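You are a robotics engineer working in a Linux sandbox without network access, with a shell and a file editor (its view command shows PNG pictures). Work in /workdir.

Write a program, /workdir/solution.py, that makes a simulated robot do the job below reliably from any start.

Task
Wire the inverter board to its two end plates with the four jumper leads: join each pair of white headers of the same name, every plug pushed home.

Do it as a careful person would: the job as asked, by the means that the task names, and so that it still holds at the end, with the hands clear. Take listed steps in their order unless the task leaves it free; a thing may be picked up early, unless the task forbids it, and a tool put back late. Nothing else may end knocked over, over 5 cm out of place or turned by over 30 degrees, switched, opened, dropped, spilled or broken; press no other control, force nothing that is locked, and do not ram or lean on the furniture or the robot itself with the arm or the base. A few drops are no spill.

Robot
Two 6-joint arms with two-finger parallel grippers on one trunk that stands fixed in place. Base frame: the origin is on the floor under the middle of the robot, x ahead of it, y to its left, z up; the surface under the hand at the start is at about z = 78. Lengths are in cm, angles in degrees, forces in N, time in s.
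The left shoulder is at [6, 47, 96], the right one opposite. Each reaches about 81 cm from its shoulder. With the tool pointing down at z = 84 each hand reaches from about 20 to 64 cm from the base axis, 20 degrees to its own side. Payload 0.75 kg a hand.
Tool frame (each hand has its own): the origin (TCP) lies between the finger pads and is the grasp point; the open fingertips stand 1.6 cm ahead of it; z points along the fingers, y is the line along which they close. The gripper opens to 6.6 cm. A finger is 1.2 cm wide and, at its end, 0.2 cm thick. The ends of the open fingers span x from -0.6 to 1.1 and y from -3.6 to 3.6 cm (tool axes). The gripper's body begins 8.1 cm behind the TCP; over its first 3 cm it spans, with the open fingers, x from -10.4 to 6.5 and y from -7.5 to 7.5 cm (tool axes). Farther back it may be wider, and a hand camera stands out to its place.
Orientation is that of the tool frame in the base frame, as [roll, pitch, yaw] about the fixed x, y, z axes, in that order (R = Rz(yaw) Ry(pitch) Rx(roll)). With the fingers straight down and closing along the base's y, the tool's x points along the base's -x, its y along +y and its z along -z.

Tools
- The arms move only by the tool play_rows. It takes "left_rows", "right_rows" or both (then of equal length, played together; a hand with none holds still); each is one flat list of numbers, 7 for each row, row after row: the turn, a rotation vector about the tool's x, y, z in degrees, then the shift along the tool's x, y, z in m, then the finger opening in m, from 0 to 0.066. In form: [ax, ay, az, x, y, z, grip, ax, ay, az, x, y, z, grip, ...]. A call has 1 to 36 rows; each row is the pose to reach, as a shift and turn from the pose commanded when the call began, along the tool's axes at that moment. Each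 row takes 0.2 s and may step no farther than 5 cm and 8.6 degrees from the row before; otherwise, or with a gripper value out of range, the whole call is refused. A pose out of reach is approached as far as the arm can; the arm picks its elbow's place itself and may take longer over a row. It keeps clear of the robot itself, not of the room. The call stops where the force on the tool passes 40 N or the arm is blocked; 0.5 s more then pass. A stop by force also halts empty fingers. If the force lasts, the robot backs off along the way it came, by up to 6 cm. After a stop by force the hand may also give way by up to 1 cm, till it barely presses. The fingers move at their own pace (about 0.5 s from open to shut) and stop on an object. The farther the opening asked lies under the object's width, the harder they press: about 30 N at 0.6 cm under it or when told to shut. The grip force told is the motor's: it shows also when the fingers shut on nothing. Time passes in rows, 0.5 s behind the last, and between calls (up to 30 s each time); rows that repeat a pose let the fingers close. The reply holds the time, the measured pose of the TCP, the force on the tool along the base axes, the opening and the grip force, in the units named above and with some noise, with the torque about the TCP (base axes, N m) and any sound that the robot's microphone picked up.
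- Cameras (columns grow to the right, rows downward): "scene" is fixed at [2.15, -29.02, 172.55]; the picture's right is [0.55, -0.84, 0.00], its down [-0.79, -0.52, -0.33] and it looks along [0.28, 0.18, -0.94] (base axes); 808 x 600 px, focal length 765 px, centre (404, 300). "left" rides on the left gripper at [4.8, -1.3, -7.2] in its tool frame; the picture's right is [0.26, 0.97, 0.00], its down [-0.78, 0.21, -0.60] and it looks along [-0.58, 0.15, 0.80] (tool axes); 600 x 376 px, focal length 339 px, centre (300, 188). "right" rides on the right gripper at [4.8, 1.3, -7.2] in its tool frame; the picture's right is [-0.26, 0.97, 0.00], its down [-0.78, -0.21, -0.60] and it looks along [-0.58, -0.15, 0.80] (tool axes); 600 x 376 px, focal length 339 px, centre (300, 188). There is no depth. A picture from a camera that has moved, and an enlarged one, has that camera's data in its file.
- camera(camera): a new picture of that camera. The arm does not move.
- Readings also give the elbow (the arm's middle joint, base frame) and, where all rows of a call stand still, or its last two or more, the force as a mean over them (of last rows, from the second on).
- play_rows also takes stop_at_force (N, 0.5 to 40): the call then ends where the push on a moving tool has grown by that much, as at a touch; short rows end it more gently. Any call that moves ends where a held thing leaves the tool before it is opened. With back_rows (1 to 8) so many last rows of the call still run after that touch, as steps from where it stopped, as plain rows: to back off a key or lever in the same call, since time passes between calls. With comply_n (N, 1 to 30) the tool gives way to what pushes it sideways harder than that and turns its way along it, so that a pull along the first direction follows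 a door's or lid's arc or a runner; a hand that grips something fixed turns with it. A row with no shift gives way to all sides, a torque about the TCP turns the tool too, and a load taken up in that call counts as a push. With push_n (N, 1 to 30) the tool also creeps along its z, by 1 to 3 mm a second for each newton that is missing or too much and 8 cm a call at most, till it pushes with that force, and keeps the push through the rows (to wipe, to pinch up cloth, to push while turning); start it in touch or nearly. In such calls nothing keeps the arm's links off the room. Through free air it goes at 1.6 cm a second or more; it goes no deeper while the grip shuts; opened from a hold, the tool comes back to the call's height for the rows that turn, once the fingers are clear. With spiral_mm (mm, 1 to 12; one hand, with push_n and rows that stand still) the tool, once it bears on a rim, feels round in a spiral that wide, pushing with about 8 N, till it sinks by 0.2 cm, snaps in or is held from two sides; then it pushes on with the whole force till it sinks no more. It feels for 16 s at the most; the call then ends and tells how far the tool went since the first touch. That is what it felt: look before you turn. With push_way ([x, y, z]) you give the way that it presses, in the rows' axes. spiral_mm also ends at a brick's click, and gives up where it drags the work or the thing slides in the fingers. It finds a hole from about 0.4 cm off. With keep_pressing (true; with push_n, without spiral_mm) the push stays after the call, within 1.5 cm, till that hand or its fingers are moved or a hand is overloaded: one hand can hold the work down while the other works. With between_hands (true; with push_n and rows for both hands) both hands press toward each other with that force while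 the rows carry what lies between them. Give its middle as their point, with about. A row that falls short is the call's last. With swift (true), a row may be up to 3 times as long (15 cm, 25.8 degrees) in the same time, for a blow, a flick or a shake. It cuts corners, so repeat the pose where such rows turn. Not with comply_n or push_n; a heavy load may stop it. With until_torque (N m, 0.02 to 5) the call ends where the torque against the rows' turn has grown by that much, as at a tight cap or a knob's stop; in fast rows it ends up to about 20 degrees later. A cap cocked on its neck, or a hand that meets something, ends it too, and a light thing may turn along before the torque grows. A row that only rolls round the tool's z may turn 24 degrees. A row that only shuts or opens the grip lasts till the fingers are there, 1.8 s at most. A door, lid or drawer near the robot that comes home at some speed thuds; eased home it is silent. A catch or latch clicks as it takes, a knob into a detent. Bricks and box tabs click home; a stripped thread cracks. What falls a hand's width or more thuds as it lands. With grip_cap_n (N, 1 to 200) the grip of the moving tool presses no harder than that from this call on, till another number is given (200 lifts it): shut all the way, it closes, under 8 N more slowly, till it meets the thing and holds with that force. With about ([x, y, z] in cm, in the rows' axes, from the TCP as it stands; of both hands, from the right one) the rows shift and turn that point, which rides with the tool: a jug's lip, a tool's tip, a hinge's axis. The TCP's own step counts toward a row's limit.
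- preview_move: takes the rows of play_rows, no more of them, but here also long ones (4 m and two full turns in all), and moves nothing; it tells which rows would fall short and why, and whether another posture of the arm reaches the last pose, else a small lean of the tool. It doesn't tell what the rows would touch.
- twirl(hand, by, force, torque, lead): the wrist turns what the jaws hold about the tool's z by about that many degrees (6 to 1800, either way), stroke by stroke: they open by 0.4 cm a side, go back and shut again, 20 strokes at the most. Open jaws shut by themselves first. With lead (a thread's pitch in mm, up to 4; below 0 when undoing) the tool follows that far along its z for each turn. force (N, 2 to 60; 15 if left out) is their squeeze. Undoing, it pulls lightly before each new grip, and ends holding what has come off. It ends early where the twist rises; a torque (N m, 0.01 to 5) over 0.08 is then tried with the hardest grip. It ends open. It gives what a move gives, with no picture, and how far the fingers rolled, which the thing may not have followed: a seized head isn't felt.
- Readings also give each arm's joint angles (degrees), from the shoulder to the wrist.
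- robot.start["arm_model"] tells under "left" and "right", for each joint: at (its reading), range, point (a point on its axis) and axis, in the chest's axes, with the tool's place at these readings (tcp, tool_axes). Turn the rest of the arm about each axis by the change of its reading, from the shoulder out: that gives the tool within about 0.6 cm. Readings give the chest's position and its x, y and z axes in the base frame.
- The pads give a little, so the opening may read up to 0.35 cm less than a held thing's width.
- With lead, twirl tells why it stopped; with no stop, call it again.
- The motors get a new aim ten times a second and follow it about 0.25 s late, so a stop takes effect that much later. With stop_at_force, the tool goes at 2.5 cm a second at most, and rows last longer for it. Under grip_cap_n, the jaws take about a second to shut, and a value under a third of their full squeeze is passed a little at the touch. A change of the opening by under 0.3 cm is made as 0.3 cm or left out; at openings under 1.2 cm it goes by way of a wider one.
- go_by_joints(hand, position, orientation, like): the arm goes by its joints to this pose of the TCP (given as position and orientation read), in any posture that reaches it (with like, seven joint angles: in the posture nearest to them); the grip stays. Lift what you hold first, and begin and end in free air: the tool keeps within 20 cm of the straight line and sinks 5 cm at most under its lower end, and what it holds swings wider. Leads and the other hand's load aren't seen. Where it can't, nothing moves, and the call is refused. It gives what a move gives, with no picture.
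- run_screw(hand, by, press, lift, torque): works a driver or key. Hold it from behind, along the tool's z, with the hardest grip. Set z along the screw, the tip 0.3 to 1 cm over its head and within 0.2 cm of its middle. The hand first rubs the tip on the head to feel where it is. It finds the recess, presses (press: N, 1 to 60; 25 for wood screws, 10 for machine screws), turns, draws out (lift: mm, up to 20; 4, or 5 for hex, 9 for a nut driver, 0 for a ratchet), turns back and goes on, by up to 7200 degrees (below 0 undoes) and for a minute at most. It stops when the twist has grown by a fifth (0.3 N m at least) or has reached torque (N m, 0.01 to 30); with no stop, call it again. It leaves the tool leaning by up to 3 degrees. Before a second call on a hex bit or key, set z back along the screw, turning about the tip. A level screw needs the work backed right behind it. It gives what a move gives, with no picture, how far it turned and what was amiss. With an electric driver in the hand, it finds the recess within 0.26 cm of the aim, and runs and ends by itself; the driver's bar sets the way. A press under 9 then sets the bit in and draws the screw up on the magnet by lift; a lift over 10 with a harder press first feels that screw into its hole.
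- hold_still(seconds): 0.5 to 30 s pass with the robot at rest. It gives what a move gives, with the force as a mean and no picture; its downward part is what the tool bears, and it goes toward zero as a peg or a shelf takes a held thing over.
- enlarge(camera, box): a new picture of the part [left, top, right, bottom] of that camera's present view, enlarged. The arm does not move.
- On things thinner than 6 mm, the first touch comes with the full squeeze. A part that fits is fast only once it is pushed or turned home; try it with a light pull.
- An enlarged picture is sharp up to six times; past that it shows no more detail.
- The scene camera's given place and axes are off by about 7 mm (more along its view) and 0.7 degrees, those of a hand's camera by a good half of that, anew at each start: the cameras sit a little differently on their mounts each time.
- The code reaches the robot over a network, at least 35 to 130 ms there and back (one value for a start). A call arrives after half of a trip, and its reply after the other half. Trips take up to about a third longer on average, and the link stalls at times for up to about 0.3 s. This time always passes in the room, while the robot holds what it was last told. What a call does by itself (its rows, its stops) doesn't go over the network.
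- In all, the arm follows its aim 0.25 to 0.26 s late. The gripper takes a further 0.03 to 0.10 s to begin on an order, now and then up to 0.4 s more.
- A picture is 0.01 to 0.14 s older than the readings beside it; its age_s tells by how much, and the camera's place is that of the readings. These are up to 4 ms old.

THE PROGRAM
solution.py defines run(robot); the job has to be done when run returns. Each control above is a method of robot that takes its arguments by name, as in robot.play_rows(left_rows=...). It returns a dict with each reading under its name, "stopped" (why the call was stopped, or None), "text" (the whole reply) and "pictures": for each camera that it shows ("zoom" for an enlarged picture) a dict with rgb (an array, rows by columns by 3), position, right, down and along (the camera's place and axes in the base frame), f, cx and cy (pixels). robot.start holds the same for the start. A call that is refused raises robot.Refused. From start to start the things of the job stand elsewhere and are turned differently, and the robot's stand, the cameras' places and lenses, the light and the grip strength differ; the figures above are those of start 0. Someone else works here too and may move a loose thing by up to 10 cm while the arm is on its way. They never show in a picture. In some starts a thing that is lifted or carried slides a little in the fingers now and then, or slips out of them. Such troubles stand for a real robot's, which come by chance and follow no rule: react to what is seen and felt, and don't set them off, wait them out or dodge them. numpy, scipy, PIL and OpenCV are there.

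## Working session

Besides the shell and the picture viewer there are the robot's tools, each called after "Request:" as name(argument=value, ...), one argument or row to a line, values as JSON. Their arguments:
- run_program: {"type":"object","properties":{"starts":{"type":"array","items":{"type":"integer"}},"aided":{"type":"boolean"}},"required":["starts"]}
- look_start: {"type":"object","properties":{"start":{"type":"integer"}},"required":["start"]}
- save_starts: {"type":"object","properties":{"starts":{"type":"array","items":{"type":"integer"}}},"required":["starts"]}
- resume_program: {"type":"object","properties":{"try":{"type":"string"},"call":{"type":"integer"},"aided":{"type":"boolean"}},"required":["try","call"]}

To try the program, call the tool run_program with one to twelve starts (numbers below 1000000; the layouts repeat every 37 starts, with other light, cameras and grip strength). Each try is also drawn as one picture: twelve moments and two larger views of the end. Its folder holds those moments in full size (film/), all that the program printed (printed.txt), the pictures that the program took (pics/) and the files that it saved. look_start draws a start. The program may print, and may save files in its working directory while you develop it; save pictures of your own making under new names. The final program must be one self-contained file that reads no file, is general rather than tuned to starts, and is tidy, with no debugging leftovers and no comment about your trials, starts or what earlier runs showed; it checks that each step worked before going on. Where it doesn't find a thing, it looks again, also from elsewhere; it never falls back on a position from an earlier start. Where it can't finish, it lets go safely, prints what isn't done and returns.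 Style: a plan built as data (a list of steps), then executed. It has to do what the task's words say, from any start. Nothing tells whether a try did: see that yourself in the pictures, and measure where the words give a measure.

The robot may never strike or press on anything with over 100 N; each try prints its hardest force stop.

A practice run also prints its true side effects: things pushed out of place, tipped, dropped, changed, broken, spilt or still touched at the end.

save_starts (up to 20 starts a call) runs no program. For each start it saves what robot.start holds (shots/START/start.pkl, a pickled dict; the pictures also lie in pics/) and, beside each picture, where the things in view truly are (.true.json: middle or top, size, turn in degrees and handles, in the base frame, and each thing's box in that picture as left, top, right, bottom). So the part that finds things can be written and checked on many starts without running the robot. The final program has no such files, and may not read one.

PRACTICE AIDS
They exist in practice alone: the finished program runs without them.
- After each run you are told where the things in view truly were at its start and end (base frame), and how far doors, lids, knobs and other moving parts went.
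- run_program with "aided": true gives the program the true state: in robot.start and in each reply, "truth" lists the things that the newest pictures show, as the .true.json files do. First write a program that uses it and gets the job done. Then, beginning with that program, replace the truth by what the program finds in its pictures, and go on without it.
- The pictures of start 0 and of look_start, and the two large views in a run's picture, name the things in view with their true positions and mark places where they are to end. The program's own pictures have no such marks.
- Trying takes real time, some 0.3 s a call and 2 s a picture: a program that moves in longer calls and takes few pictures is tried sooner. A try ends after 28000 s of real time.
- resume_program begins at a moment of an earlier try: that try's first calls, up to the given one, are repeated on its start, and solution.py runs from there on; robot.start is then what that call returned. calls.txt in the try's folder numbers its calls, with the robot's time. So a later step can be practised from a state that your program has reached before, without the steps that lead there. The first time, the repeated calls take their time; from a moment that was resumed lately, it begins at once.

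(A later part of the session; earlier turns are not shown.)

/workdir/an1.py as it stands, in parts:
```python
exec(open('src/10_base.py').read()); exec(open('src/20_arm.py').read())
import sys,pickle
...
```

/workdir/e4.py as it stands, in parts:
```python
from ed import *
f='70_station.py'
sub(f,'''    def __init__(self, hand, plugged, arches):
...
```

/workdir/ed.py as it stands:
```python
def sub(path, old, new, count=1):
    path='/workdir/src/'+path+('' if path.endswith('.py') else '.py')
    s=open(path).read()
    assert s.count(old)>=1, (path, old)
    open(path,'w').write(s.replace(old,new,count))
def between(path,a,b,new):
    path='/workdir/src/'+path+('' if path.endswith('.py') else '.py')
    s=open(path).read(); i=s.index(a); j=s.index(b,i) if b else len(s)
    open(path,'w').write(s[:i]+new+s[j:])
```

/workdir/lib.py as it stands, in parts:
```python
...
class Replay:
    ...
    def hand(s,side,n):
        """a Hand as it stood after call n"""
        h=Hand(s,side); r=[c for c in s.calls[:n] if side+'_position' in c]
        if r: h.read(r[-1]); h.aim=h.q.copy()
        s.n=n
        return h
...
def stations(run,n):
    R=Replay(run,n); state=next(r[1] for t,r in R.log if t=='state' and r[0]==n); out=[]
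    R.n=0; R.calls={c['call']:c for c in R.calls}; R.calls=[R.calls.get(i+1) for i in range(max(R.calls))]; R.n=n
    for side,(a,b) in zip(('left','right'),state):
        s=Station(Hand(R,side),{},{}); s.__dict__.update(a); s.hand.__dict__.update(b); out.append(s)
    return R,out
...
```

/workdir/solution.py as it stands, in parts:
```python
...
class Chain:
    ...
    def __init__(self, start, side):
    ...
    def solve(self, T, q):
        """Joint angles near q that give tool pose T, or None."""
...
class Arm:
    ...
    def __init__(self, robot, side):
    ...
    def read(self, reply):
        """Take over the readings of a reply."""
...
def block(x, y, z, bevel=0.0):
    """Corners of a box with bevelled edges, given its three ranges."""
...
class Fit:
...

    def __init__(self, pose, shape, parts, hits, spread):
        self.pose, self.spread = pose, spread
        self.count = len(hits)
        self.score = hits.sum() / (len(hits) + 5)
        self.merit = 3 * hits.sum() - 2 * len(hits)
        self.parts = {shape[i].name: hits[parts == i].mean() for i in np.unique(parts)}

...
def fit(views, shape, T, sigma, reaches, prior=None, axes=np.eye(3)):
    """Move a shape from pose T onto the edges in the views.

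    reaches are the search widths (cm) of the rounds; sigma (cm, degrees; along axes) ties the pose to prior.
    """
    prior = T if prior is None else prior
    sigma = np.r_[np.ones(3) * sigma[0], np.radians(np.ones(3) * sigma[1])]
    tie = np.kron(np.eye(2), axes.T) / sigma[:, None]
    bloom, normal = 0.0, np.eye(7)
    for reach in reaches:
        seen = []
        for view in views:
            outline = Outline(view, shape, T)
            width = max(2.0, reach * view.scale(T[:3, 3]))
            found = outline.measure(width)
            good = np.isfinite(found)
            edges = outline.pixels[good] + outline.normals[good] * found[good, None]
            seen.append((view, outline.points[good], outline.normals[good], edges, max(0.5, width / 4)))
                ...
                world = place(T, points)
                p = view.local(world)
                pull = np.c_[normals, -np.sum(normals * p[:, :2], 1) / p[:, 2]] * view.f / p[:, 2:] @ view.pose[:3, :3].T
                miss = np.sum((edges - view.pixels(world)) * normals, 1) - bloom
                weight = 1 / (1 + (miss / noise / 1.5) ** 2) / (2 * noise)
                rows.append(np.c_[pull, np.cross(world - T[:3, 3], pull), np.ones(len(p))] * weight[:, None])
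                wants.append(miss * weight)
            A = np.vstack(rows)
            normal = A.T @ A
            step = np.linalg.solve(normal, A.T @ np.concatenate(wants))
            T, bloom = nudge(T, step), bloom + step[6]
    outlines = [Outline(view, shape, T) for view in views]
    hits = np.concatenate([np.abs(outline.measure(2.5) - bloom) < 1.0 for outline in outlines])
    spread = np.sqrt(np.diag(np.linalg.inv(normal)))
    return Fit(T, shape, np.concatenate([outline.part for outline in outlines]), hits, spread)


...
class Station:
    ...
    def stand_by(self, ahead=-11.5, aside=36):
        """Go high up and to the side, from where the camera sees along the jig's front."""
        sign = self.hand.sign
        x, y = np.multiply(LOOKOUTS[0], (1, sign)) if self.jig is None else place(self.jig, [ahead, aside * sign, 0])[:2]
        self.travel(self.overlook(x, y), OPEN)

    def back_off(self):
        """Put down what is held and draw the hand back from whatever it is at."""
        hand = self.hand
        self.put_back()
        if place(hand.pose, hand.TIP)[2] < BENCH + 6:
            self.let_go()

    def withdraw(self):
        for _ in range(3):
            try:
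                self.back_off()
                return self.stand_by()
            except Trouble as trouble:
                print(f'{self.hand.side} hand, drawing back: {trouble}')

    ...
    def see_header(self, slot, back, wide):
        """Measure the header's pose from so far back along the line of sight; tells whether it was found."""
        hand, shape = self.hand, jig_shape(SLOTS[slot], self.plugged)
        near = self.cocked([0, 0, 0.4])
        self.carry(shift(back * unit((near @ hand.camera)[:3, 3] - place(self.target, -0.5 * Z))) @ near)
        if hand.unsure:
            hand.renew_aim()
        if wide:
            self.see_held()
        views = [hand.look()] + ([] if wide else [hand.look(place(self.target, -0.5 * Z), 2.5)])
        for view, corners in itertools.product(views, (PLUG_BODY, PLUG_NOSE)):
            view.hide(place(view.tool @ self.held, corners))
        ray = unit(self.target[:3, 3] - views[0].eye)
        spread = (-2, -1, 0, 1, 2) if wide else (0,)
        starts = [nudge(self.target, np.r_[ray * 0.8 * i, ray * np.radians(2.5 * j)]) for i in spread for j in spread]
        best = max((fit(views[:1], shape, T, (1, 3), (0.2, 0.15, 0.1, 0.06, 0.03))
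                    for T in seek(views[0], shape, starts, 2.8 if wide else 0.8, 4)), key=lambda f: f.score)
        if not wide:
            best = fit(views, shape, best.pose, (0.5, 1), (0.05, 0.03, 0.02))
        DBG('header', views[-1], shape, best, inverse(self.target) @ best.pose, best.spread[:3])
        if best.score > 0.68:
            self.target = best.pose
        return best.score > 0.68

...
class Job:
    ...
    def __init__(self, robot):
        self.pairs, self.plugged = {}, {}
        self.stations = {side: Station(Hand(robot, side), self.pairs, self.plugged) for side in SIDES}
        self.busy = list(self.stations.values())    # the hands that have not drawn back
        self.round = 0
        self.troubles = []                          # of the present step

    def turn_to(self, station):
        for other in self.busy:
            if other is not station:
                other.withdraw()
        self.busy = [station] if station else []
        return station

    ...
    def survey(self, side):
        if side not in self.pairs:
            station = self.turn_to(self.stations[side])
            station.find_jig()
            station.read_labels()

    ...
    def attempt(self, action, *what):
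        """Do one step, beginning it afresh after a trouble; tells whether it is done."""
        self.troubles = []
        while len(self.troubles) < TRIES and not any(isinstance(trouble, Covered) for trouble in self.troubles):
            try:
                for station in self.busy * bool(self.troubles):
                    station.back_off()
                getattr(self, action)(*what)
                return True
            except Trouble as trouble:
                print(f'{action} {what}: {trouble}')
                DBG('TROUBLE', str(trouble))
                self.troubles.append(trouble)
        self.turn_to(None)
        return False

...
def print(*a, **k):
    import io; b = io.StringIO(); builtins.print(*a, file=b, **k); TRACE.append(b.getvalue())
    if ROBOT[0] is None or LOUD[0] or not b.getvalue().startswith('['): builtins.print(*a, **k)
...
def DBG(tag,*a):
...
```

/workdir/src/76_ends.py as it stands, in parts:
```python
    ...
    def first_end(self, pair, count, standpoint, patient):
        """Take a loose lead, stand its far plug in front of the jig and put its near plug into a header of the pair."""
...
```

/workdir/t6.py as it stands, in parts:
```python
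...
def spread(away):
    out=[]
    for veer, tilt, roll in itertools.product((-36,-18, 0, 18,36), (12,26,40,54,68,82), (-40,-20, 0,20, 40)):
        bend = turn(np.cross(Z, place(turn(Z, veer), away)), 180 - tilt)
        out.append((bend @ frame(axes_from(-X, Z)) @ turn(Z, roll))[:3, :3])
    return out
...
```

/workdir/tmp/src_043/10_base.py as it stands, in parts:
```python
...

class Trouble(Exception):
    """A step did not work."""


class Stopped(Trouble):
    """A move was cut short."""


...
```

Request:
run_program(
  starts=[31,37,39,41,43,45,47,49],
)

```text
start 31: the program ran to its end; ended at 510 s after 443 calls; force stops 0; side effects: none; picture: runs/046_start31/film.png
truly, at the start (base frame, cm): jumper lead middle [34.6, 19.6, 78.2]; white jumper plug middle [34.7, 30.1, 78.4], turned 178.0 degrees; white jumper plug middle [34.7, 9.1, 78.4], turned 1.0 degrees; jumper lead middle [32.4, -12.2, 78.2]; white jumper plug middle [31.0, -1.8, 78.4], turned -173.0 degrees; white jumper plug middle [33.7, -22.6, 78.4], turned 7.0 degrees; jumper lead middle [34.1, 13.3, 78.4]; white jumper plug middle [36.6, 23.5, 78.4], turned 166.0 degrees; white jumper plug middle [31.8, 3.1, 78.4], turned -12.0 degrees; jumper lead middle [37.5, -12.1, 78.2]; white jumper plug middle [35.2, -1.9, 78.4], turned -167.0 degrees; white jumper plug middle [39.8, -22.3, 78.4], turned 13.0 degrees; wiring chart middle [58.1, 11.5, 84.2], turned -90.0 degrees; route card middle [58.8, -8.0, 78.1], turned -87.0 degrees; ink pad middle [64.0, 28.8, 78.8], turned -90.0 degrees; red battery cable middle [69.1, 11.0, 82.4]
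truly, at the end (base frame, cm): jumper lead middle [44.8, 14.8, 85.4]; white jumper plug middle [43.8, 20.0, 80.7], turned -90.0 degrees; white jumper plug middle [43.8, 10.0, 80.7], turned -90.0 degrees; jumper lead middle [44.6, -10.9, 85.5]; white jumper plug middle [43.8, -6.0, 80.7], turned -90.0 degrees; white jumper plug middle [43.8, -16.0, 80.7], turned -90.0 degrees; jumper lead middle [44.4, 11.0, 85.5]; white jumper plug middle [43.8, 16.0, 80.7], turned -90.0 degrees; white jumper plug middle [43.8, 6.0, 80.7], turned -90.0 degrees; jumper lead middle [44.4, -7.0, 85.6]; white jumper plug middle [43.8, -2.0, 80.7], turned -90.0 degrees; white jumper plug middle [43.8, -12.0, 80.7], turned -90.0 degrees; ink pad middle [64.0, 28.8, 78.8], turned -90.0 degrees; red rocker switch of the inverter in work middle [66.8, -23.3, 79.8], turned to -11.0 degrees (shut -11.0, open 11.0); wiring chart middle [58.1, 11.5, 84.2], turned -90.0 degrees; outlet plate of the inverter in work middle [68.8, -26.5, 79.1], turned 90.0 degrees
truly, parts that move: red rocker switch of the inverter in work turns from -11 (shut) to 11 (open) degrees: -11 at the start, -11 to -11 on the way, -11 at the end
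second_end ('left', 0): the left hand cannot reach [40.4 11.8 82.2]

start 37: the program ran to its end; ended at 602 s after 487 calls; force stops 0; side effects: none; picture: runs/046_start37/film.png
truly, at the start (base frame, cm): jumper lead middle [28.3, 3.2, 78.2]; white jumper plug middle [27.5, 13.7, 78.4], turned -176.0 degrees; white jumper plug middle [29.1, -7.2, 78.4], turned 4.0 degrees; jumper lead middle [31.2, -34.7, 78.2]; white jumper plug middle [28.7, -24.5, 78.4], turned -167.0 degrees; white jumper plug middle [33.6, -44.9, 78.4], turned 13.0 degrees; jumper lead middle [30.4, -0.9, 78.2]; white jumper plug middle [29.8, 9.6, 78.4], turned -177.0 degrees; white jumper plug middle [31.0, -11.4, 78.4], turned 3.0 degrees; jumper lead middle [32.4, -29.9, 78.2]; white jumper plug middle [30.0, -19.7, 78.4], turned -167.0 degrees; white jumper plug middle [34.8, -40.1, 78.4], turned 13.0 degrees; wiring chart middle [53.1, -3.5, 84.2], turned -90.0 degrees; route card middle [53.8, -23.0, 78.1], turned -87.0 degrees; fan plate of the leaning inverter of the left stac middle [61.4, 1.1, 79.8], turned -90.0 degrees; red rocker switch of the inverter in work middle [61.8, -38.3, 79.8], turned to -11.0 degrees (shut -11.0, open 11.0)
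truly, at the end (base frame, cm): jumper lead middle [39.5, 0.0, 85.5]; white jumper plug middle [38.8, 5.0, 80.7], turned -89.0 degrees; white jumper plug middle [38.8, -5.0, 80.7], turned -89.0 degrees; jumper lead middle [39.6, -25.9, 85.5]; white jumper plug middle [38.8, -21.0, 80.7], turned -90.0 degrees; white jumper plug middle [38.8, -31.0, 80.7], turned -90.0 degrees; jumper lead middle [39.2, -4.0, 85.6]; white jumper plug middle [38.8, 1.0, 80.8], turned -90.0 degrees; white jumper plug middle [38.8, -9.0, 80.7], turned -89.0 degrees; jumper lead middle [39.5, -22.0, 85.6]; white jumper plug middle [38.8, -17.0, 80.7], turned -90.0 degrees; white jumper plug middle [38.8, -27.0, 80.7], turned -90.0 degrees; ink pad middle [59.0, 13.8, 78.8], turned -90.0 degrees; red rocker switch of the inverter in work middle [61.8, -38.3, 79.8], turned to -11.0 degrees (shut -11.0, open 11.0); outlet plate of the inverter in work middle [63.8, -41.5, 79.1], turned 90.0 degrees; wiring chart middle [53.1, -3.5, 84.2], turned -90.0 degrees
truly, parts that move: red rocker switch of the inverter in work turns from -11 (shut) to 11 (open) degrees: -11 at the start, -11 to -11 on the way, -11 at the end

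start 39: the program ran to its end; ended at 475 s after 435 calls; force stops 0; side effects: none; picture: runs/046_start39/film.png
truly, at the start (base frame, cm): jumper lead middle [31.4, 13.4, 78.2]; white jumper plug middle [30.7, 23.8, 78.4], turned -176.0 degrees; white jumper plug middle [32.1, 2.9, 78.4], turned 4.0 degrees; jumper lead middle [35.5, -17.0, 78.2]; white jumper plug middle [32.4, -7.0, 78.4], turned -163.0 degrees; white jumper plug middle [38.7, -27.0, 78.4], turned 18.0 degrees; jumper lead middle [37.2, 17.1, 78.2]; white jumper plug middle [37.9, 27.5, 78.4], turned 176.0 degrees; white jumper plug middle [36.4, 6.6, 78.4], turned -4.0 degrees; jumper lead middle [36.4, -8.6, 78.2]; white jumper plug middle [35.8, 1.9, 78.4], turned -177.0 degrees; white jumper plug middle [37.0, -19.1, 78.4], turned 4.0 degrees; wiring chart middle [58.1, 11.5, 84.2], turned -90.0 degrees; terminal knob middle [62.7, 18.5, 79.1], turned -90.0 degrees; fan plate of the leaning inverter of the left stac middle [66.4, 16.1, 79.8], turned -90.0 degrees; terminal knob middle [63.5, 2.4, 79.1], turned -90.0 degrees
truly, at the end (base frame, cm): jumper lead middle [44.5, 10.9, 85.6]; white jumper plug middle [43.8, 16.0, 80.7], turned -90.0 degrees; white jumper plug middle [43.8, 6.0, 80.7], turned -90.0 degrees; jumper lead middle [44.4, -11.0, 85.5]; white jumper plug middle [43.8, -6.0, 80.7], turned -90.0 degrees; white jumper plug middle [43.8, -16.0, 80.7], turned -90.0 degrees; jumper lead middle [44.6, 15.0, 85.5]; white jumper plug middle [43.8, 20.0, 80.7], turned -89.0 degrees; white jumper plug middle [43.8, 10.0, 80.7], turned -90.0 degrees; jumper lead middle [44.3, -7.0, 85.6]; white jumper plug middle [43.8, -2.0, 80.7], turned -90.0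 degrees; white jumper plug middle [43.8, -12.0, 80.8], turned -90.0 degrees; ink pad middle [64.0, 28.8, 78.8], turned -90.0 degrees; wiring chart middle [58.1, 11.5, 84.2], turned -90.0 degrees; outlet plate of the inverter in work middle [68.8, -26.5, 79.1], turned 90.0 degrees
truly, parts that move: red rocker switch of the inverter in work turns from -11 (shut) to 11 (open) degrees: -11 at the start, -11 to -11 on the way, -11 at the end

start 41: the program ran to its end; ended at 625 s after 495 calls; force stops 0; side effects: none; picture: runs/046_start41/film.png
truly, at the start (base frame, cm): jumper lead middle [42.8, -4.6, 78.2]; white jumper plug middle [44.8, 5.6, 78.4], turned 169.0 degrees; white jumper plug middle [40.7, -14.9, 78.4], turned -11.0 degrees; jumper lead middle [44.8, -27.2, 78.2]; white jumper plug middle [45.2, -16.7, 78.4], turned 178.0 degrees; white jumper plug middle [44.4, -37.6, 78.4], turned -2.0 degrees; jumper lead middle [48.2, 0.3, 78.2]; white jumper plug middle [47.9, 10.8, 78.4], turned -179.0 degrees; white jumper plug middle [48.5, -10.2, 78.4], turned 1.0 degrees; jumper lead middle [49.7, -31.1, 78.2]; white jumper plug middle [46.1, -21.2, 78.4], turned -160.0 degrees; white jumper plug middle [53.3, -40.9, 78.4], turned 20.0 degrees; wiring chart middle [68.1, -3.5, 84.2], turned -90.0 degrees; route card middle [68.8, -23.0, 78.1], turned -87.0 degrees; ink pad middle [74.0, 13.8, 78.8], turned -90.0 degrees
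truly, at the end (base frame, cm): jumper lead middle [54.5, 0.0, 85.5]; white jumper plug middle [53.8, 5.0, 80.7], turned -89.0 degrees; white jumper plug middle [53.8, -5.0, 80.7], turned -89.0 degrees; jumper lead middle [54.7, -26.0, 85.6]; white jumper plug middle [53.8, -21.0, 80.8], turned -90.0 degrees; white jumper plug middle [53.8, -31.0, 80.7], turned -90.0 degrees; jumper lead middle [54.5, -4.1, 85.6]; white jumper plug middle [53.8, 1.0, 80.7], turned -89.0 degrees; white jumper plug middle [53.8, -9.0, 80.8], turned -90.0 degrees; jumper lead middle [54.5, -22.0, 85.6]; white jumper plug middle [53.8, -17.0, 80.8], turned -89.0 degrees; white jumper plug middle [53.8, -27.0, 80.7], turned -90.0 degrees; ink pad middle [74.0, 13.8, 78.8], turned -90.0 degrees; red rocker switch of the inverter in work middle [76.8, -38.3, 79.8], turned to -11.0 degrees (shut -11.0, open 11.0); wiring chart middle [68.1, -3.5, 84.2], turned -90.0 degrees; outlet plate of the inverter in work middle [78.8, -41.5, 79.1], turned 90.0 degrees
truly, parts that move: red rocker switch of the inverter in work turns from -11 (shut) to 11 (open) degrees: -11 at the start, -11 to -11 on the way, -11 at the end; fan rotor of the leaning inverter of the left stac turns from 0 (shut) to 360 (open) degrees: 0 at the start, 0 to 0 on the way, 0 at the end; fan rotor of the flat inverter of the left stack turns from 0 (shut) to 360 (open) degrees: 0 at the start, 0 to 0 on the way, 0 at the end

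start 43: the program ran to its end; ended at 528 s after 416 calls; force stops 0; side effects: none; picture: runs/046_start43/film.png
truly, at the start (base frame, cm): jumper lead middle [38.2, 3.7, 78.2]; white jumper plug middle [38.6, 14.2, 78.4], turned 179.0 degrees; white jumper plug middle [37.7, -6.7, 78.4], turned -3.0 degrees; jumper lead middle [43.0, -26.6, 78.2]; white jumper plug middle [40.6, -16.4, 78.4], turned -167.0 degrees; white jumper plug middle [45.4, -36.8, 78.4], turned 13.0 degrees; jumper lead middle [40.4, 9.7, 78.2]; white jumper plug middle [38.4, 19.9, 78.4], turned -167.0 degrees; white jumper plug middle [42.3, -0.6, 78.4], turned 11.0 degrees; jumper lead middle [40.9, -13.1, 78.3]; white jumper plug middle [39.3, -2.7, 78.4], turned -171.0 degrees; white jumper plug middle [42.5, -23.4, 78.7], turned 9.0 degrees; wiring chart middle [63.1, 1.5, 84.2], turned -90.0 degrees; terminal knob middle [67.7, 8.4, 79.1], turned -90.0 degrees; ink pad middle [69.0, 18.8, 78.8], turned -90.0 degrees; fan plate of the leaning inverter of the left stac middle [71.4, 6.0, 79.8], turned -90.0 degrees
truly, at the end (base frame, cm): jumper lead middle [49.5, 0.9, 85.5]; white jumper plug middle [48.8, 6.0, 80.7], turned -90.0 degrees; white jumper plug middle [48.8, -4.0, 80.7], turned -91.0 degrees; jumper lead middle [49.6, -17.0, 85.5]; white jumper plug middle [48.8, -12.0, 80.7], turned -90.0 degrees; white jumper plug middle [48.8, -22.0, 80.7], turned -91.0 degrees; jumper lead middle [49.8, 5.0, 85.5]; white jumper plug middle [48.8, 10.0, 80.7], turned -90.0 degrees; white jumper plug middle [48.8, 0.0, 80.8], turned -90.0 degrees; jumper lead middle [49.9, -21.0, 85.4]; white jumper plug middle [48.8, -16.0, 80.7], turned -90.0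 degrees; white jumper plug middle [48.8, -26.0, 80.7], turned -90.0 degrees; ink pad middle [69.0, 18.8, 78.8], turned -90.0 degrees; red rocker switch of the inverter in work middle [71.8, -33.3, 79.8], turned to -11.0 degrees (shut -11.0, open 11.0); wiring chart middle [63.1, 1.5, 84.2], turned -90.0 degrees; outlet plate of the inverter in work middle [73.8, -36.5, 79.1], turned 90.0 degrees
truly, parts that move: red rocker switch of the inverter in work turns from -11 (shut) to 11 (open) degrees: -11 at the start, -11 to -11 on the way, -11 at the end; fan rotor of the leaning inverter of the left stac turns from 0 (shut) to 360 (open) degrees: 0 at the start, 0 to 0 on the way, 0 at the end

start 45: the program ran to its end; ended at 515 s after 453 calls; force stops 0; side effects: none; picture: runs/046_start45/film.png
truly, at the start (base frame, cm): jumper lead middle [37.3, 13.3, 78.2]; white jumper plug middle [38.2, 23.8, 78.4], turned 175.0 degrees; white jumper plug middle [36.3, 2.9, 78.4], turned -5.0 degrees; jumper lead middle [36.8, -20.8, 78.2]; white jumper plug middle [37.8, -10.3, 78.4], turned 174.0 degrees; white jumper plug middle [35.7, -31.2, 78.4], turned -6.0 degrees; jumper lead middle [41.3, 11.9, 78.2]; white jumper plug middle [41.8, 22.4, 78.4], turned 177.0 degrees; white jumper plug middle [40.8, 1.4, 78.4], turned -3.0 degrees; jumper lead middle [43.8, -3.5, 78.2]; white jumper plug middle [44.0, 7.0, 78.4], turned 179.0 degrees; white jumper plug middle [43.6, -14.0, 78.4], turned -1.0 degrees; wiring chart middle [63.1, 6.5, 84.2], turned -90.0 degrees; terminal knob middle [67.8, 13.4, 79.1], turned -90.0 degrees; ink pad middle [69.0, 23.8, 78.8], turned -90.0 degrees; fan plate of the leaning inverter of the left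 stac middle [71.4, 11.0, 79.8], turned -90.0 degrees
truly, at the end (base frame, cm): jumper lead middle [49.5, 9.9, 85.5]; white jumper plug middle [48.8, 15.0, 80.7], turned -90.0 degrees; white jumper plug middle [48.8, 5.0, 80.7], turned -90.0 degrees; jumper lead middle [49.7, -16.0, 85.5]; white jumper plug middle [48.8, -11.0, 80.7], turned -90.0 degrees; white jumper plug middle [48.8, -21.0, 80.7], turned -90.0 degrees; jumper lead middle [49.4, 6.0, 85.6]; white jumper plug middle [48.8, 11.0, 80.7], turned -90.0 degrees; white jumper plug middle [48.8, 1.0, 80.7], turned -90.0 degrees; jumper lead middle [49.6, -12.0, 85.5]; white jumper plug middle [48.8, -7.0, 80.7], turned -90.0 degrees; white jumper plug middle [48.8, -17.0, 80.7], turned -90.0 degrees; ink pad middle [69.0, 23.8, 78.8], turned -90.0 degrees; wiring chart middle [63.1, 6.5, 84.2], turned -90.0 degrees; terminal knob middle [67.8, 13.4, 79.1], turned -90.0 degrees
truly, parts that move: red rocker switch of the inverter in work turns from -11 (shut) to 11 (open) degrees: -11 at the start, -11 to -11 on the way, -11 at the end; fan rotor of the leaning inverter of the left stac turns from 0 (shut) to 360 (open) degrees: 0 at the start, 0 to 0 on the way, 0 at the end

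start 47: the program ran to its end; ended at 479 s after 396 calls; force stops 0; side effects: none; picture: runs/046_start47/film.png
truly, at the start (base frame, cm): jumper lead middle [27.1, 5.5, 78.2]; white jumper plug middle [27.4, 16.0, 78.4], turned 178.0 degrees; white jumper plug middle [26.8, -5.0, 78.4], turned -2.0 degrees; jumper lead middle [29.4, -23.2, 78.2]; white jumper plug middle [29.9, -12.7, 78.4], turned 177.0 degrees; white jumper plug middle [28.8, -33.7, 78.4], turned -3.0 degrees; jumper lead middle [33.9, 6.9, 78.2]; white jumper plug middle [35.4, 17.2, 78.4], turned 171.0 degrees; white jumper plug middle [32.3, -3.5, 78.4], turned -9.0 degrees; jumper lead middle [35.4, -26.0, 78.2]; white jumper plug middle [33.5, -15.7, 78.4], turned -170.0 degrees; white jumper plug middle [37.3, -36.3, 78.4], turned 10.0 degrees; wiring chart middle [53.1, 1.5, 84.2], turned -90.0 degrees; terminal knob middle [57.7, 3.7, 79.1], turned -90.0 degrees; terminal knob middle [57.7, 8.5, 79.1], turned -90.0 degrees; fan plate of the leaning inverter of the left stac middle [61.4, 6.1, 79.8], turned -90.0 degrees
truly, at the end (base frame, cm): jumper lead middle [39.5, 1.0, 85.5]; white jumper plug middle [38.8, 6.0, 80.7], turned -89.0 degrees; white jumper plug middle [38.8, -4.0, 80.7], turned -90.0 degrees; jumper lead middle [39.5, -20.9, 85.5]; white jumper plug middle [38.8, -16.0, 80.7], turned -90.0 degrees; white jumper plug middle [38.8, -26.0, 80.7], turned -90.0 degrees; jumper lead middle [39.7, 5.0, 85.4]; white jumper plug middle [38.8, 10.0, 80.7], turned -90.0 degrees; white jumper plug middle [38.8, 0.0, 80.7], turned -90.0 degrees; jumper lead middle [39.3, -17.0, 85.6]; white jumper plug middle [38.8, -12.0, 80.7], turned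 -90.0 degrees; white jumper plug middle [38.8, -22.0, 80.7], turned -90.0 degrees; ink pad middle [59.0, 18.8, 78.8], turned -90.0 degrees; wiring chart middle [53.1, 1.5, 84.2], turned -90.0 degrees; red rocker switch of the inverter in work middle [61.8, -33.3, 79.8], turned to -11.0 degrees (shut -11.0, open 11.0); terminal knob middle [57.7, 8.5, 79.1], turned -90.0 degrees
truly, parts that move: red rocker switch of the inverter in work turns from -11 (shut) to 11 (open) degrees: -11 at the start, -11 to -11 on the way, -11 at the end

start 49: the program ran to its end; ended at 479 s after 414 calls; force stops 0; side effects: none; picture: runs/046_start49/film.png
truly, at the start (base frame, cm): jumper lead middle [39.0, 17.9, 78.2]; white jumper plug middle [38.1, 28.3, 78.4], turned -175.0 degrees; white jumper plug middle [39.9, 7.4, 78.4], turned 5.0 degrees; jumper lead middle [43.5, -17.8, 78.3]; white jumper plug middle [37.7, -9.0, 78.7], turned -146.0 degrees; white jumper plug middle [49.3, -26.5, 78.4], turned 34.0 degrees; jumper lead middle [42.6, 18.8, 78.2]; white jumper plug middle [41.8, 29.3, 78.4], turned -176.0 degrees; white jumper plug middle [43.4, 8.4, 78.4], turned 4.0 degrees; jumper lead middle [37.3, -9.5, 78.2]; white jumper plug middle [38.6, 0.9, 78.4], turned 173.0 degrees; white jumper plug middle [36.0, -19.9, 78.4], turned -7.0 degrees; route card middle [63.8, -8.0, 78.1], turned -87.0 degrees; wiring chart middle [63.1, 11.5, 84.2], turned -90.0 degrees; terminal knob middle [68.5, 2.4, 79.1], turned -90.0 degrees
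truly, at the end (base frame, cm): jumper lead middle [49.6, 14.9, 85.6]; white jumper plug middle [48.8, 20.0, 80.7], turned -90.0 degrees; white jumper plug middle [48.8, 10.0, 80.8], turned -90.0 degrees; jumper lead middle [49.6, -10.9, 85.5]; white jumper plug middle [48.8, -6.0, 80.7], turned -90.0 degrees; white jumper plug middle [48.8, -16.0, 80.7], turned -90.0 degrees; jumper lead middle [49.4, 10.9, 85.6]; white jumper plug middle [48.8, 16.0, 80.7], turned -90.0 degrees; white jumper plug middle [48.8, 6.0, 80.7], turned -90.0 degrees; jumper lead middle [49.3, -6.9, 85.6]; white jumper plug middle [48.8, -2.0, 80.7], turned -90.0 degrees; white jumper plug middle [48.8, -12.0, 80.7], turned -90.0 degrees; ink pad middle [69.0, 28.8, 78.8], turned -90.0 degrees; wiring chart middle [63.1, 11.5, 84.2], turned -90.0 degrees; terminal knob middle [67.7, 18.5, 79.1], turned -90.0 degrees; red rocker switch of the inverter in work middle [71.8, -23.3, 79.8], turned to -11.0 degrees (shut -11.0, open 11.0)
truly, parts that move: red rocker switch of the inverter in work turns from -11 (shut) to 11 (open) degrees: -11 at the start, -11 to -11 on the way, -11 at the end
```

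```bash
cd /workdir; grep -h -o "TROUBLE.*" runs/03[3-9]*/trace.txt runs/04[0-6]*/trace.txt | cut -c1-50 | sed 's/\[.*//' | sort | uniq -c | sort -rn; grep -l "not in the fingers" runs/0[2-4]*/trace.txt; grep -c "^first_end.*not where" runs/0[3-4]*/trace.txt | grep -v ":0"; grep -n "DBG\|show(\|STATIONS\|\.merit =\|MOUTH\|\.spread\|\.count\b" src/[1-8]*.py | grep -v "^\S*\s*DBG(" 
```

```text
     16 TROUBLE the plug is out of reach
     14 TROUBLE the first plug is not in
     12 TROUBLE the lead's free plug was not found before 
     10 TROUBLE the plug is not where it was seen
      9 TROUBLE the fingers do not get round the plug
      8 TROUBLE the jig was not found
      6 TROUBLE the lead's free plug was not found
      4 TROUBLE the plug does not come out
      4 TROUBLE no loose lead was found within reach
      3 TROUBLE the left hand cannot reach 
      3 TROUBLE the fingertips were not found in the pictu
      2 TROUBLE the right hand cannot reach 
      2 TROUBLE the plug in the fingers cannot be made out
      2 TROUBLE the left arm was stopped
      2 TROUBLE the labels could not be read
      1 TROUBLE the right arm was stopped: stopped in row 
      1 TROUBLE the right arm was stopped
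      1 TROUBLE the plug has not stayed in the header
      1 TROUBLE the plug does not enter the header
      1 TROUBLE the left arm was stopped: stopped in row 1
      1 TROUBLE no loose lead was found
      1 TROUBLE at 32 the jig was not found
      1 TROUBLE at 252 the plug is not where it was seen
      1 TROUBLE at 242 the plug is not where it was seen
      1 TROUBLE at 229 the plug is out of reach
      1 TROUBLE at 183 the header is not where it was seen
      1 TROUBLE at 169 the left hand cannot reach 
      1 TROUBLE at 112 the plug is out of reach
      1 TROUBLE a lead of the other side lies on top
runs/036_start4/trace.txt:2
runs/038_start17/trace.txt:1
src/30_vision.py:181:        self.pose, self.spread = pose, spread
src/30_vision.py:182:        self.count = len(hits)
src/30_vision.py:184:        self.merit = 3 * hits.sum() - 2 * len(hits)
src/35_shapes.py:22:MOUTH = block((-0.35, 0.33), (-0.49, 0.49), (-0.015, -0.015))
src/55_leads.py:178:            leads[-1].merit = merit; leads[-1].fits = fits[i], fits[j]
src/55_leads.py:183:            leads[-1].merit = 0; leads[-1].fits = fits[i],
src/80_plan.py:50:            self.turn_to(self.stations[side]).first_end(self.pairs[side][number], begun.count(False), standpoint, self.round == 0)
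src/80_plan.py:88:    STATIONS.extend(job.stations.values())
```

View /workdir/runs/046_start49/film.png

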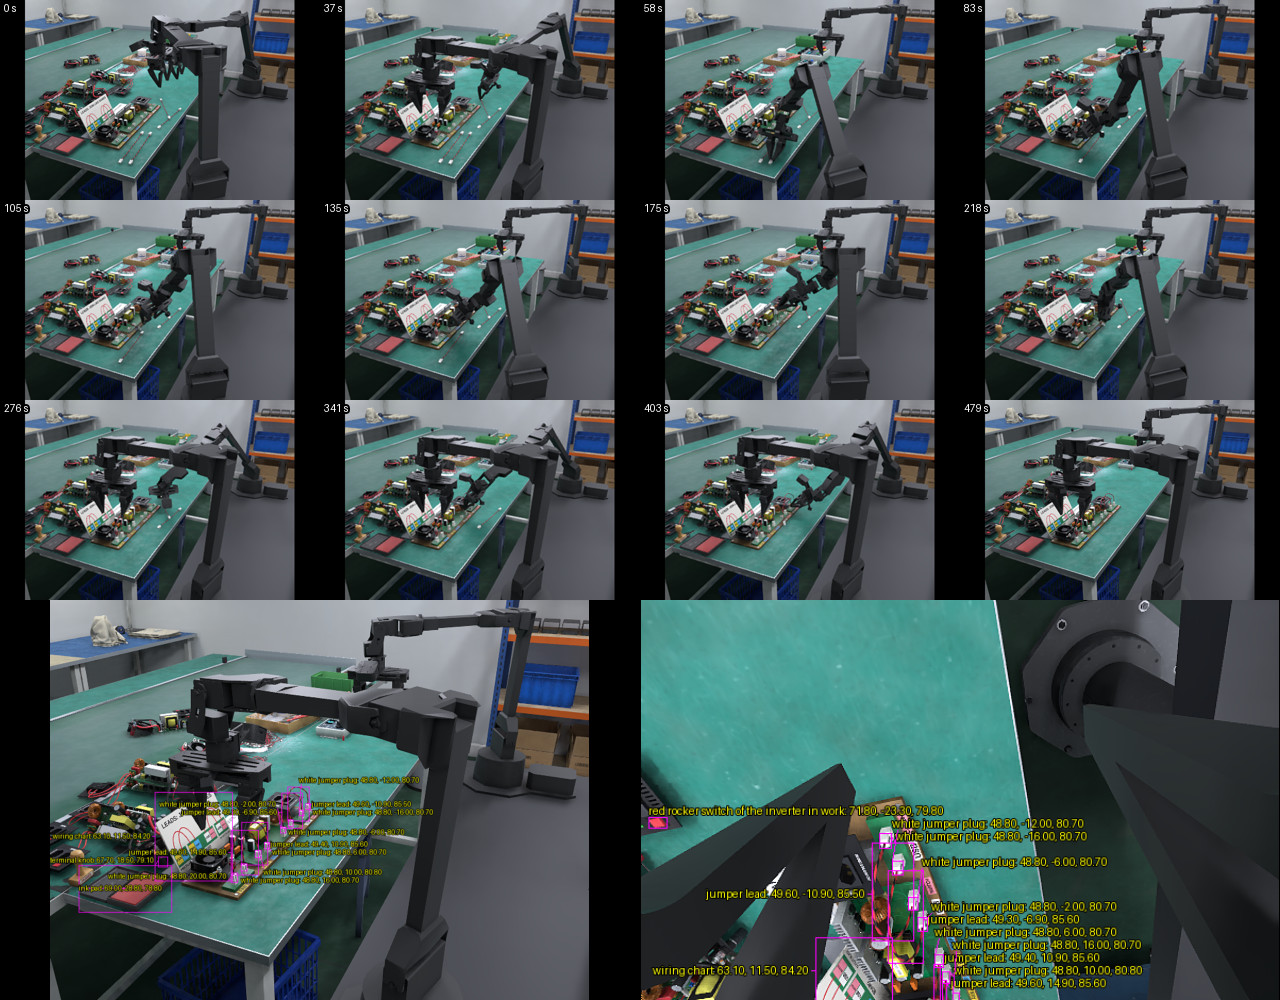

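```bash
cd /workdir && cat > tmp/e.py <<'EOF'
from ed import *
sub('30_vision','''    def __init__(self, pose, shape, parts, hits, spread):
        self.pose, self.spread = pose, spread
        self.count = len(hits)
''','''    def __init__(self, pose, shape, parts, hits):
        self.pose = pose
''')
sub('30_vision','''    bloom, normal = 0.0, np.eye(7)
''','''    bloom = 0.0     # pixels by which light things spread over their edges
''')
sub('30_vision','''            normal = A.T @ A
            step = np.linalg.solve(normal, A.T @ np.concatenate(wants))
''','''            step = np.linalg.solve(A.T @ A, A.T @ np.concatenate(wants))
''')
sub('30_vision','''    spread = np.sqrt(np.diag(np.linalg.inv(normal)))
''','')
sub('30_vision',', hits, spread)',', hits)')
sub('74_plug',', best.spread[:3])',')')
sub('35_shapes','MOUTH = block((-0.35, 0.33), (-0.49, 0.49), (-0.015, -0.015))\n','')
sub('55_leads','leads[-1].merit = merit; leads[-1].fits = fits[i], fits[j]','leads[-1].merit = merit  # dev')
sub('55_leads','leads[-1].merit = 0; leads[-1].fits = fits[i],','leads[-1].merit = 0  # dev')
sub('80_plan','STATIONS.extend(job.stations.values())','STATIONS.extend(job.stations.values())  # dev')
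sub('10_base','''class Stopped(Trouble)''','''@contextlib.contextmanager
def troubles_only(robot):
    """Treat a refused call, or a picture that cannot be worked out, like any other trouble."""
    try:
        yield
    except (robot.Refused, ValueError, cv2.error) as error:
        raise Trouble(str(error)) from error


class Stopped(Trouble)''')
s=open('src/10_base.py').read()
i=s.index('@contextlib.contextmanager'); j=s.index('class Stopped')
s=s[:i]+s[j:]+'\n\n'+s[i:j].rstrip('\n')+'\n'
s=s.replace('''

class Trouble(''','''

# ---------------------------------------------------------------- what may go wrong

class Trouble(''')
s='''"""Wire the inverter board to its two end plates with the four jumper leads.

Each hand works by its own camera on the four headers of its side. It reads their labels, takes a loose lead by one
plug, stands the other plug up in front of the jig, pushes the first plug home and then fetches and pushes the second.
The arms are soft and their readings are off, so every grip and every entry is steered by what the camera sees.
Lengths are in cm, forces in N, and poses are 4x4 matrices.
"""
'''+s
open('src/10_base.py','w').write(s)
sub('70_station','''            try:
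                self.back_off()
                return self.stand_by()
''','''            try:
                with troubles_only(self.hand.robot):
                    self.back_off()
                    return self.stand_by()
''')
sub('80_plan','''                for station in self.busy * bool(self.troubles):
                    station.back_off()
                getattr(self, action)(*what)
''','''                with troubles_only(self.robot):
                    for station in self.busy if self.troubles else ():
                        station.back_off()
                    getattr(self, action)(*what)
''')
sub('80_plan','''        self.pairs, self.plugged = {}, {}
''','''        self.robot, self.pairs, self.plugged = robot, {}, {}
''')
sub('80_plan','''            self.turn_to(self.stations[side]).first_end(self.pairs[side][number], begun.count(False), standpoint, self.round == 0)
''','''            station = self.turn_to(self.stations[side])
            station.first_end(self.pairs[side][number], begun.count(False), standpoint, patient=self.round == 0)
''')
EOF
PYTHONPATH=. python3 tmp/e.py
cat > clean.py <<'EOF'
import glob,re,ast
src=''.join(open(f).read() for f in sorted(glob.glob('/workdir/src/[1-8]*.py')))
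out=''.join(l for l in src.splitlines(True) if not l.lstrip().startswith('DBG(') and not l.rstrip().endswith('# dev'))
tree=ast.parse(out)
assert 'DBG' not in out
open('/workdir/solution.py','w').write(out)
# unused names
defs=[(n.name,n.lineno) for n in ast.walk(tree) if isinstance(n,(ast.FunctionDef,ast.ClassDef))]
stores=[(n.id,n.lineno) for n in ast.walk(tree) if isinstance(n,ast.Name) and isinstance(n.ctx,ast.Store)]+[(n.attr,n.lineno) for n in ast.walk(tree) if isinstance(n,ast.Attribute) and isinstance(n.ctx,ast.Store)]
loads={n.id for n in ast.walk(tree) if isinstance(n,ast.Name) and isinstance(n.ctx,ast.Load)}|{n.attr for n in ast.walk(tree) if isinstance(n,ast.Attribute) and isinstance(n.ctx,ast.Load)}
print('unused',[(a,b) for a,b in defs+stores if a not in loads and a not in('_','__init__','run')])
for f in ast.walk(tree):
    if isinstance(f,ast.FunctionDef):
        L={n.id for n in ast.walk(f) if isinstance(n,ast.Name) and isinstance(n.ctx,ast.Load)}
        S={n.id for n in ast.walk(f) if isinstance(n,ast.Name) and isinstance(n.ctx,ast.Store)}|{a.arg for a in f.args.args}
        if S-L-{'_','self'}: print('local unused',f.name,S-L-{'_','self'})
import builtins
known={a for a,b in defs+stores}|set(dir(builtins))|{'np','cv2','Rotation','itertools','contextlib'}|{a.arg for f in ast.walk(tree) if isinstance(f,(ast.FunctionDef,ast.Lambda)) for a in f.args.args+([f.args.vararg] if f.args.vararg else [])}|{h.name for h in ast.walk(tree) if isinstance(h,ast.ExceptHandler)}
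print('unknown',{n.id for n in ast.walk(tree) if isinstance(n,ast.Name)}-known)
print(len(out.splitlines()),'lines; long:',[i+1 for i,l in enumerate(out.splitlines()) if len(l)>130])
EOF
python3 clean.py; python3 -c "import solution"
```

```text
unused [('survey', 1738)]
unknown set()
1796 lines; long: [1398, 1519]
```

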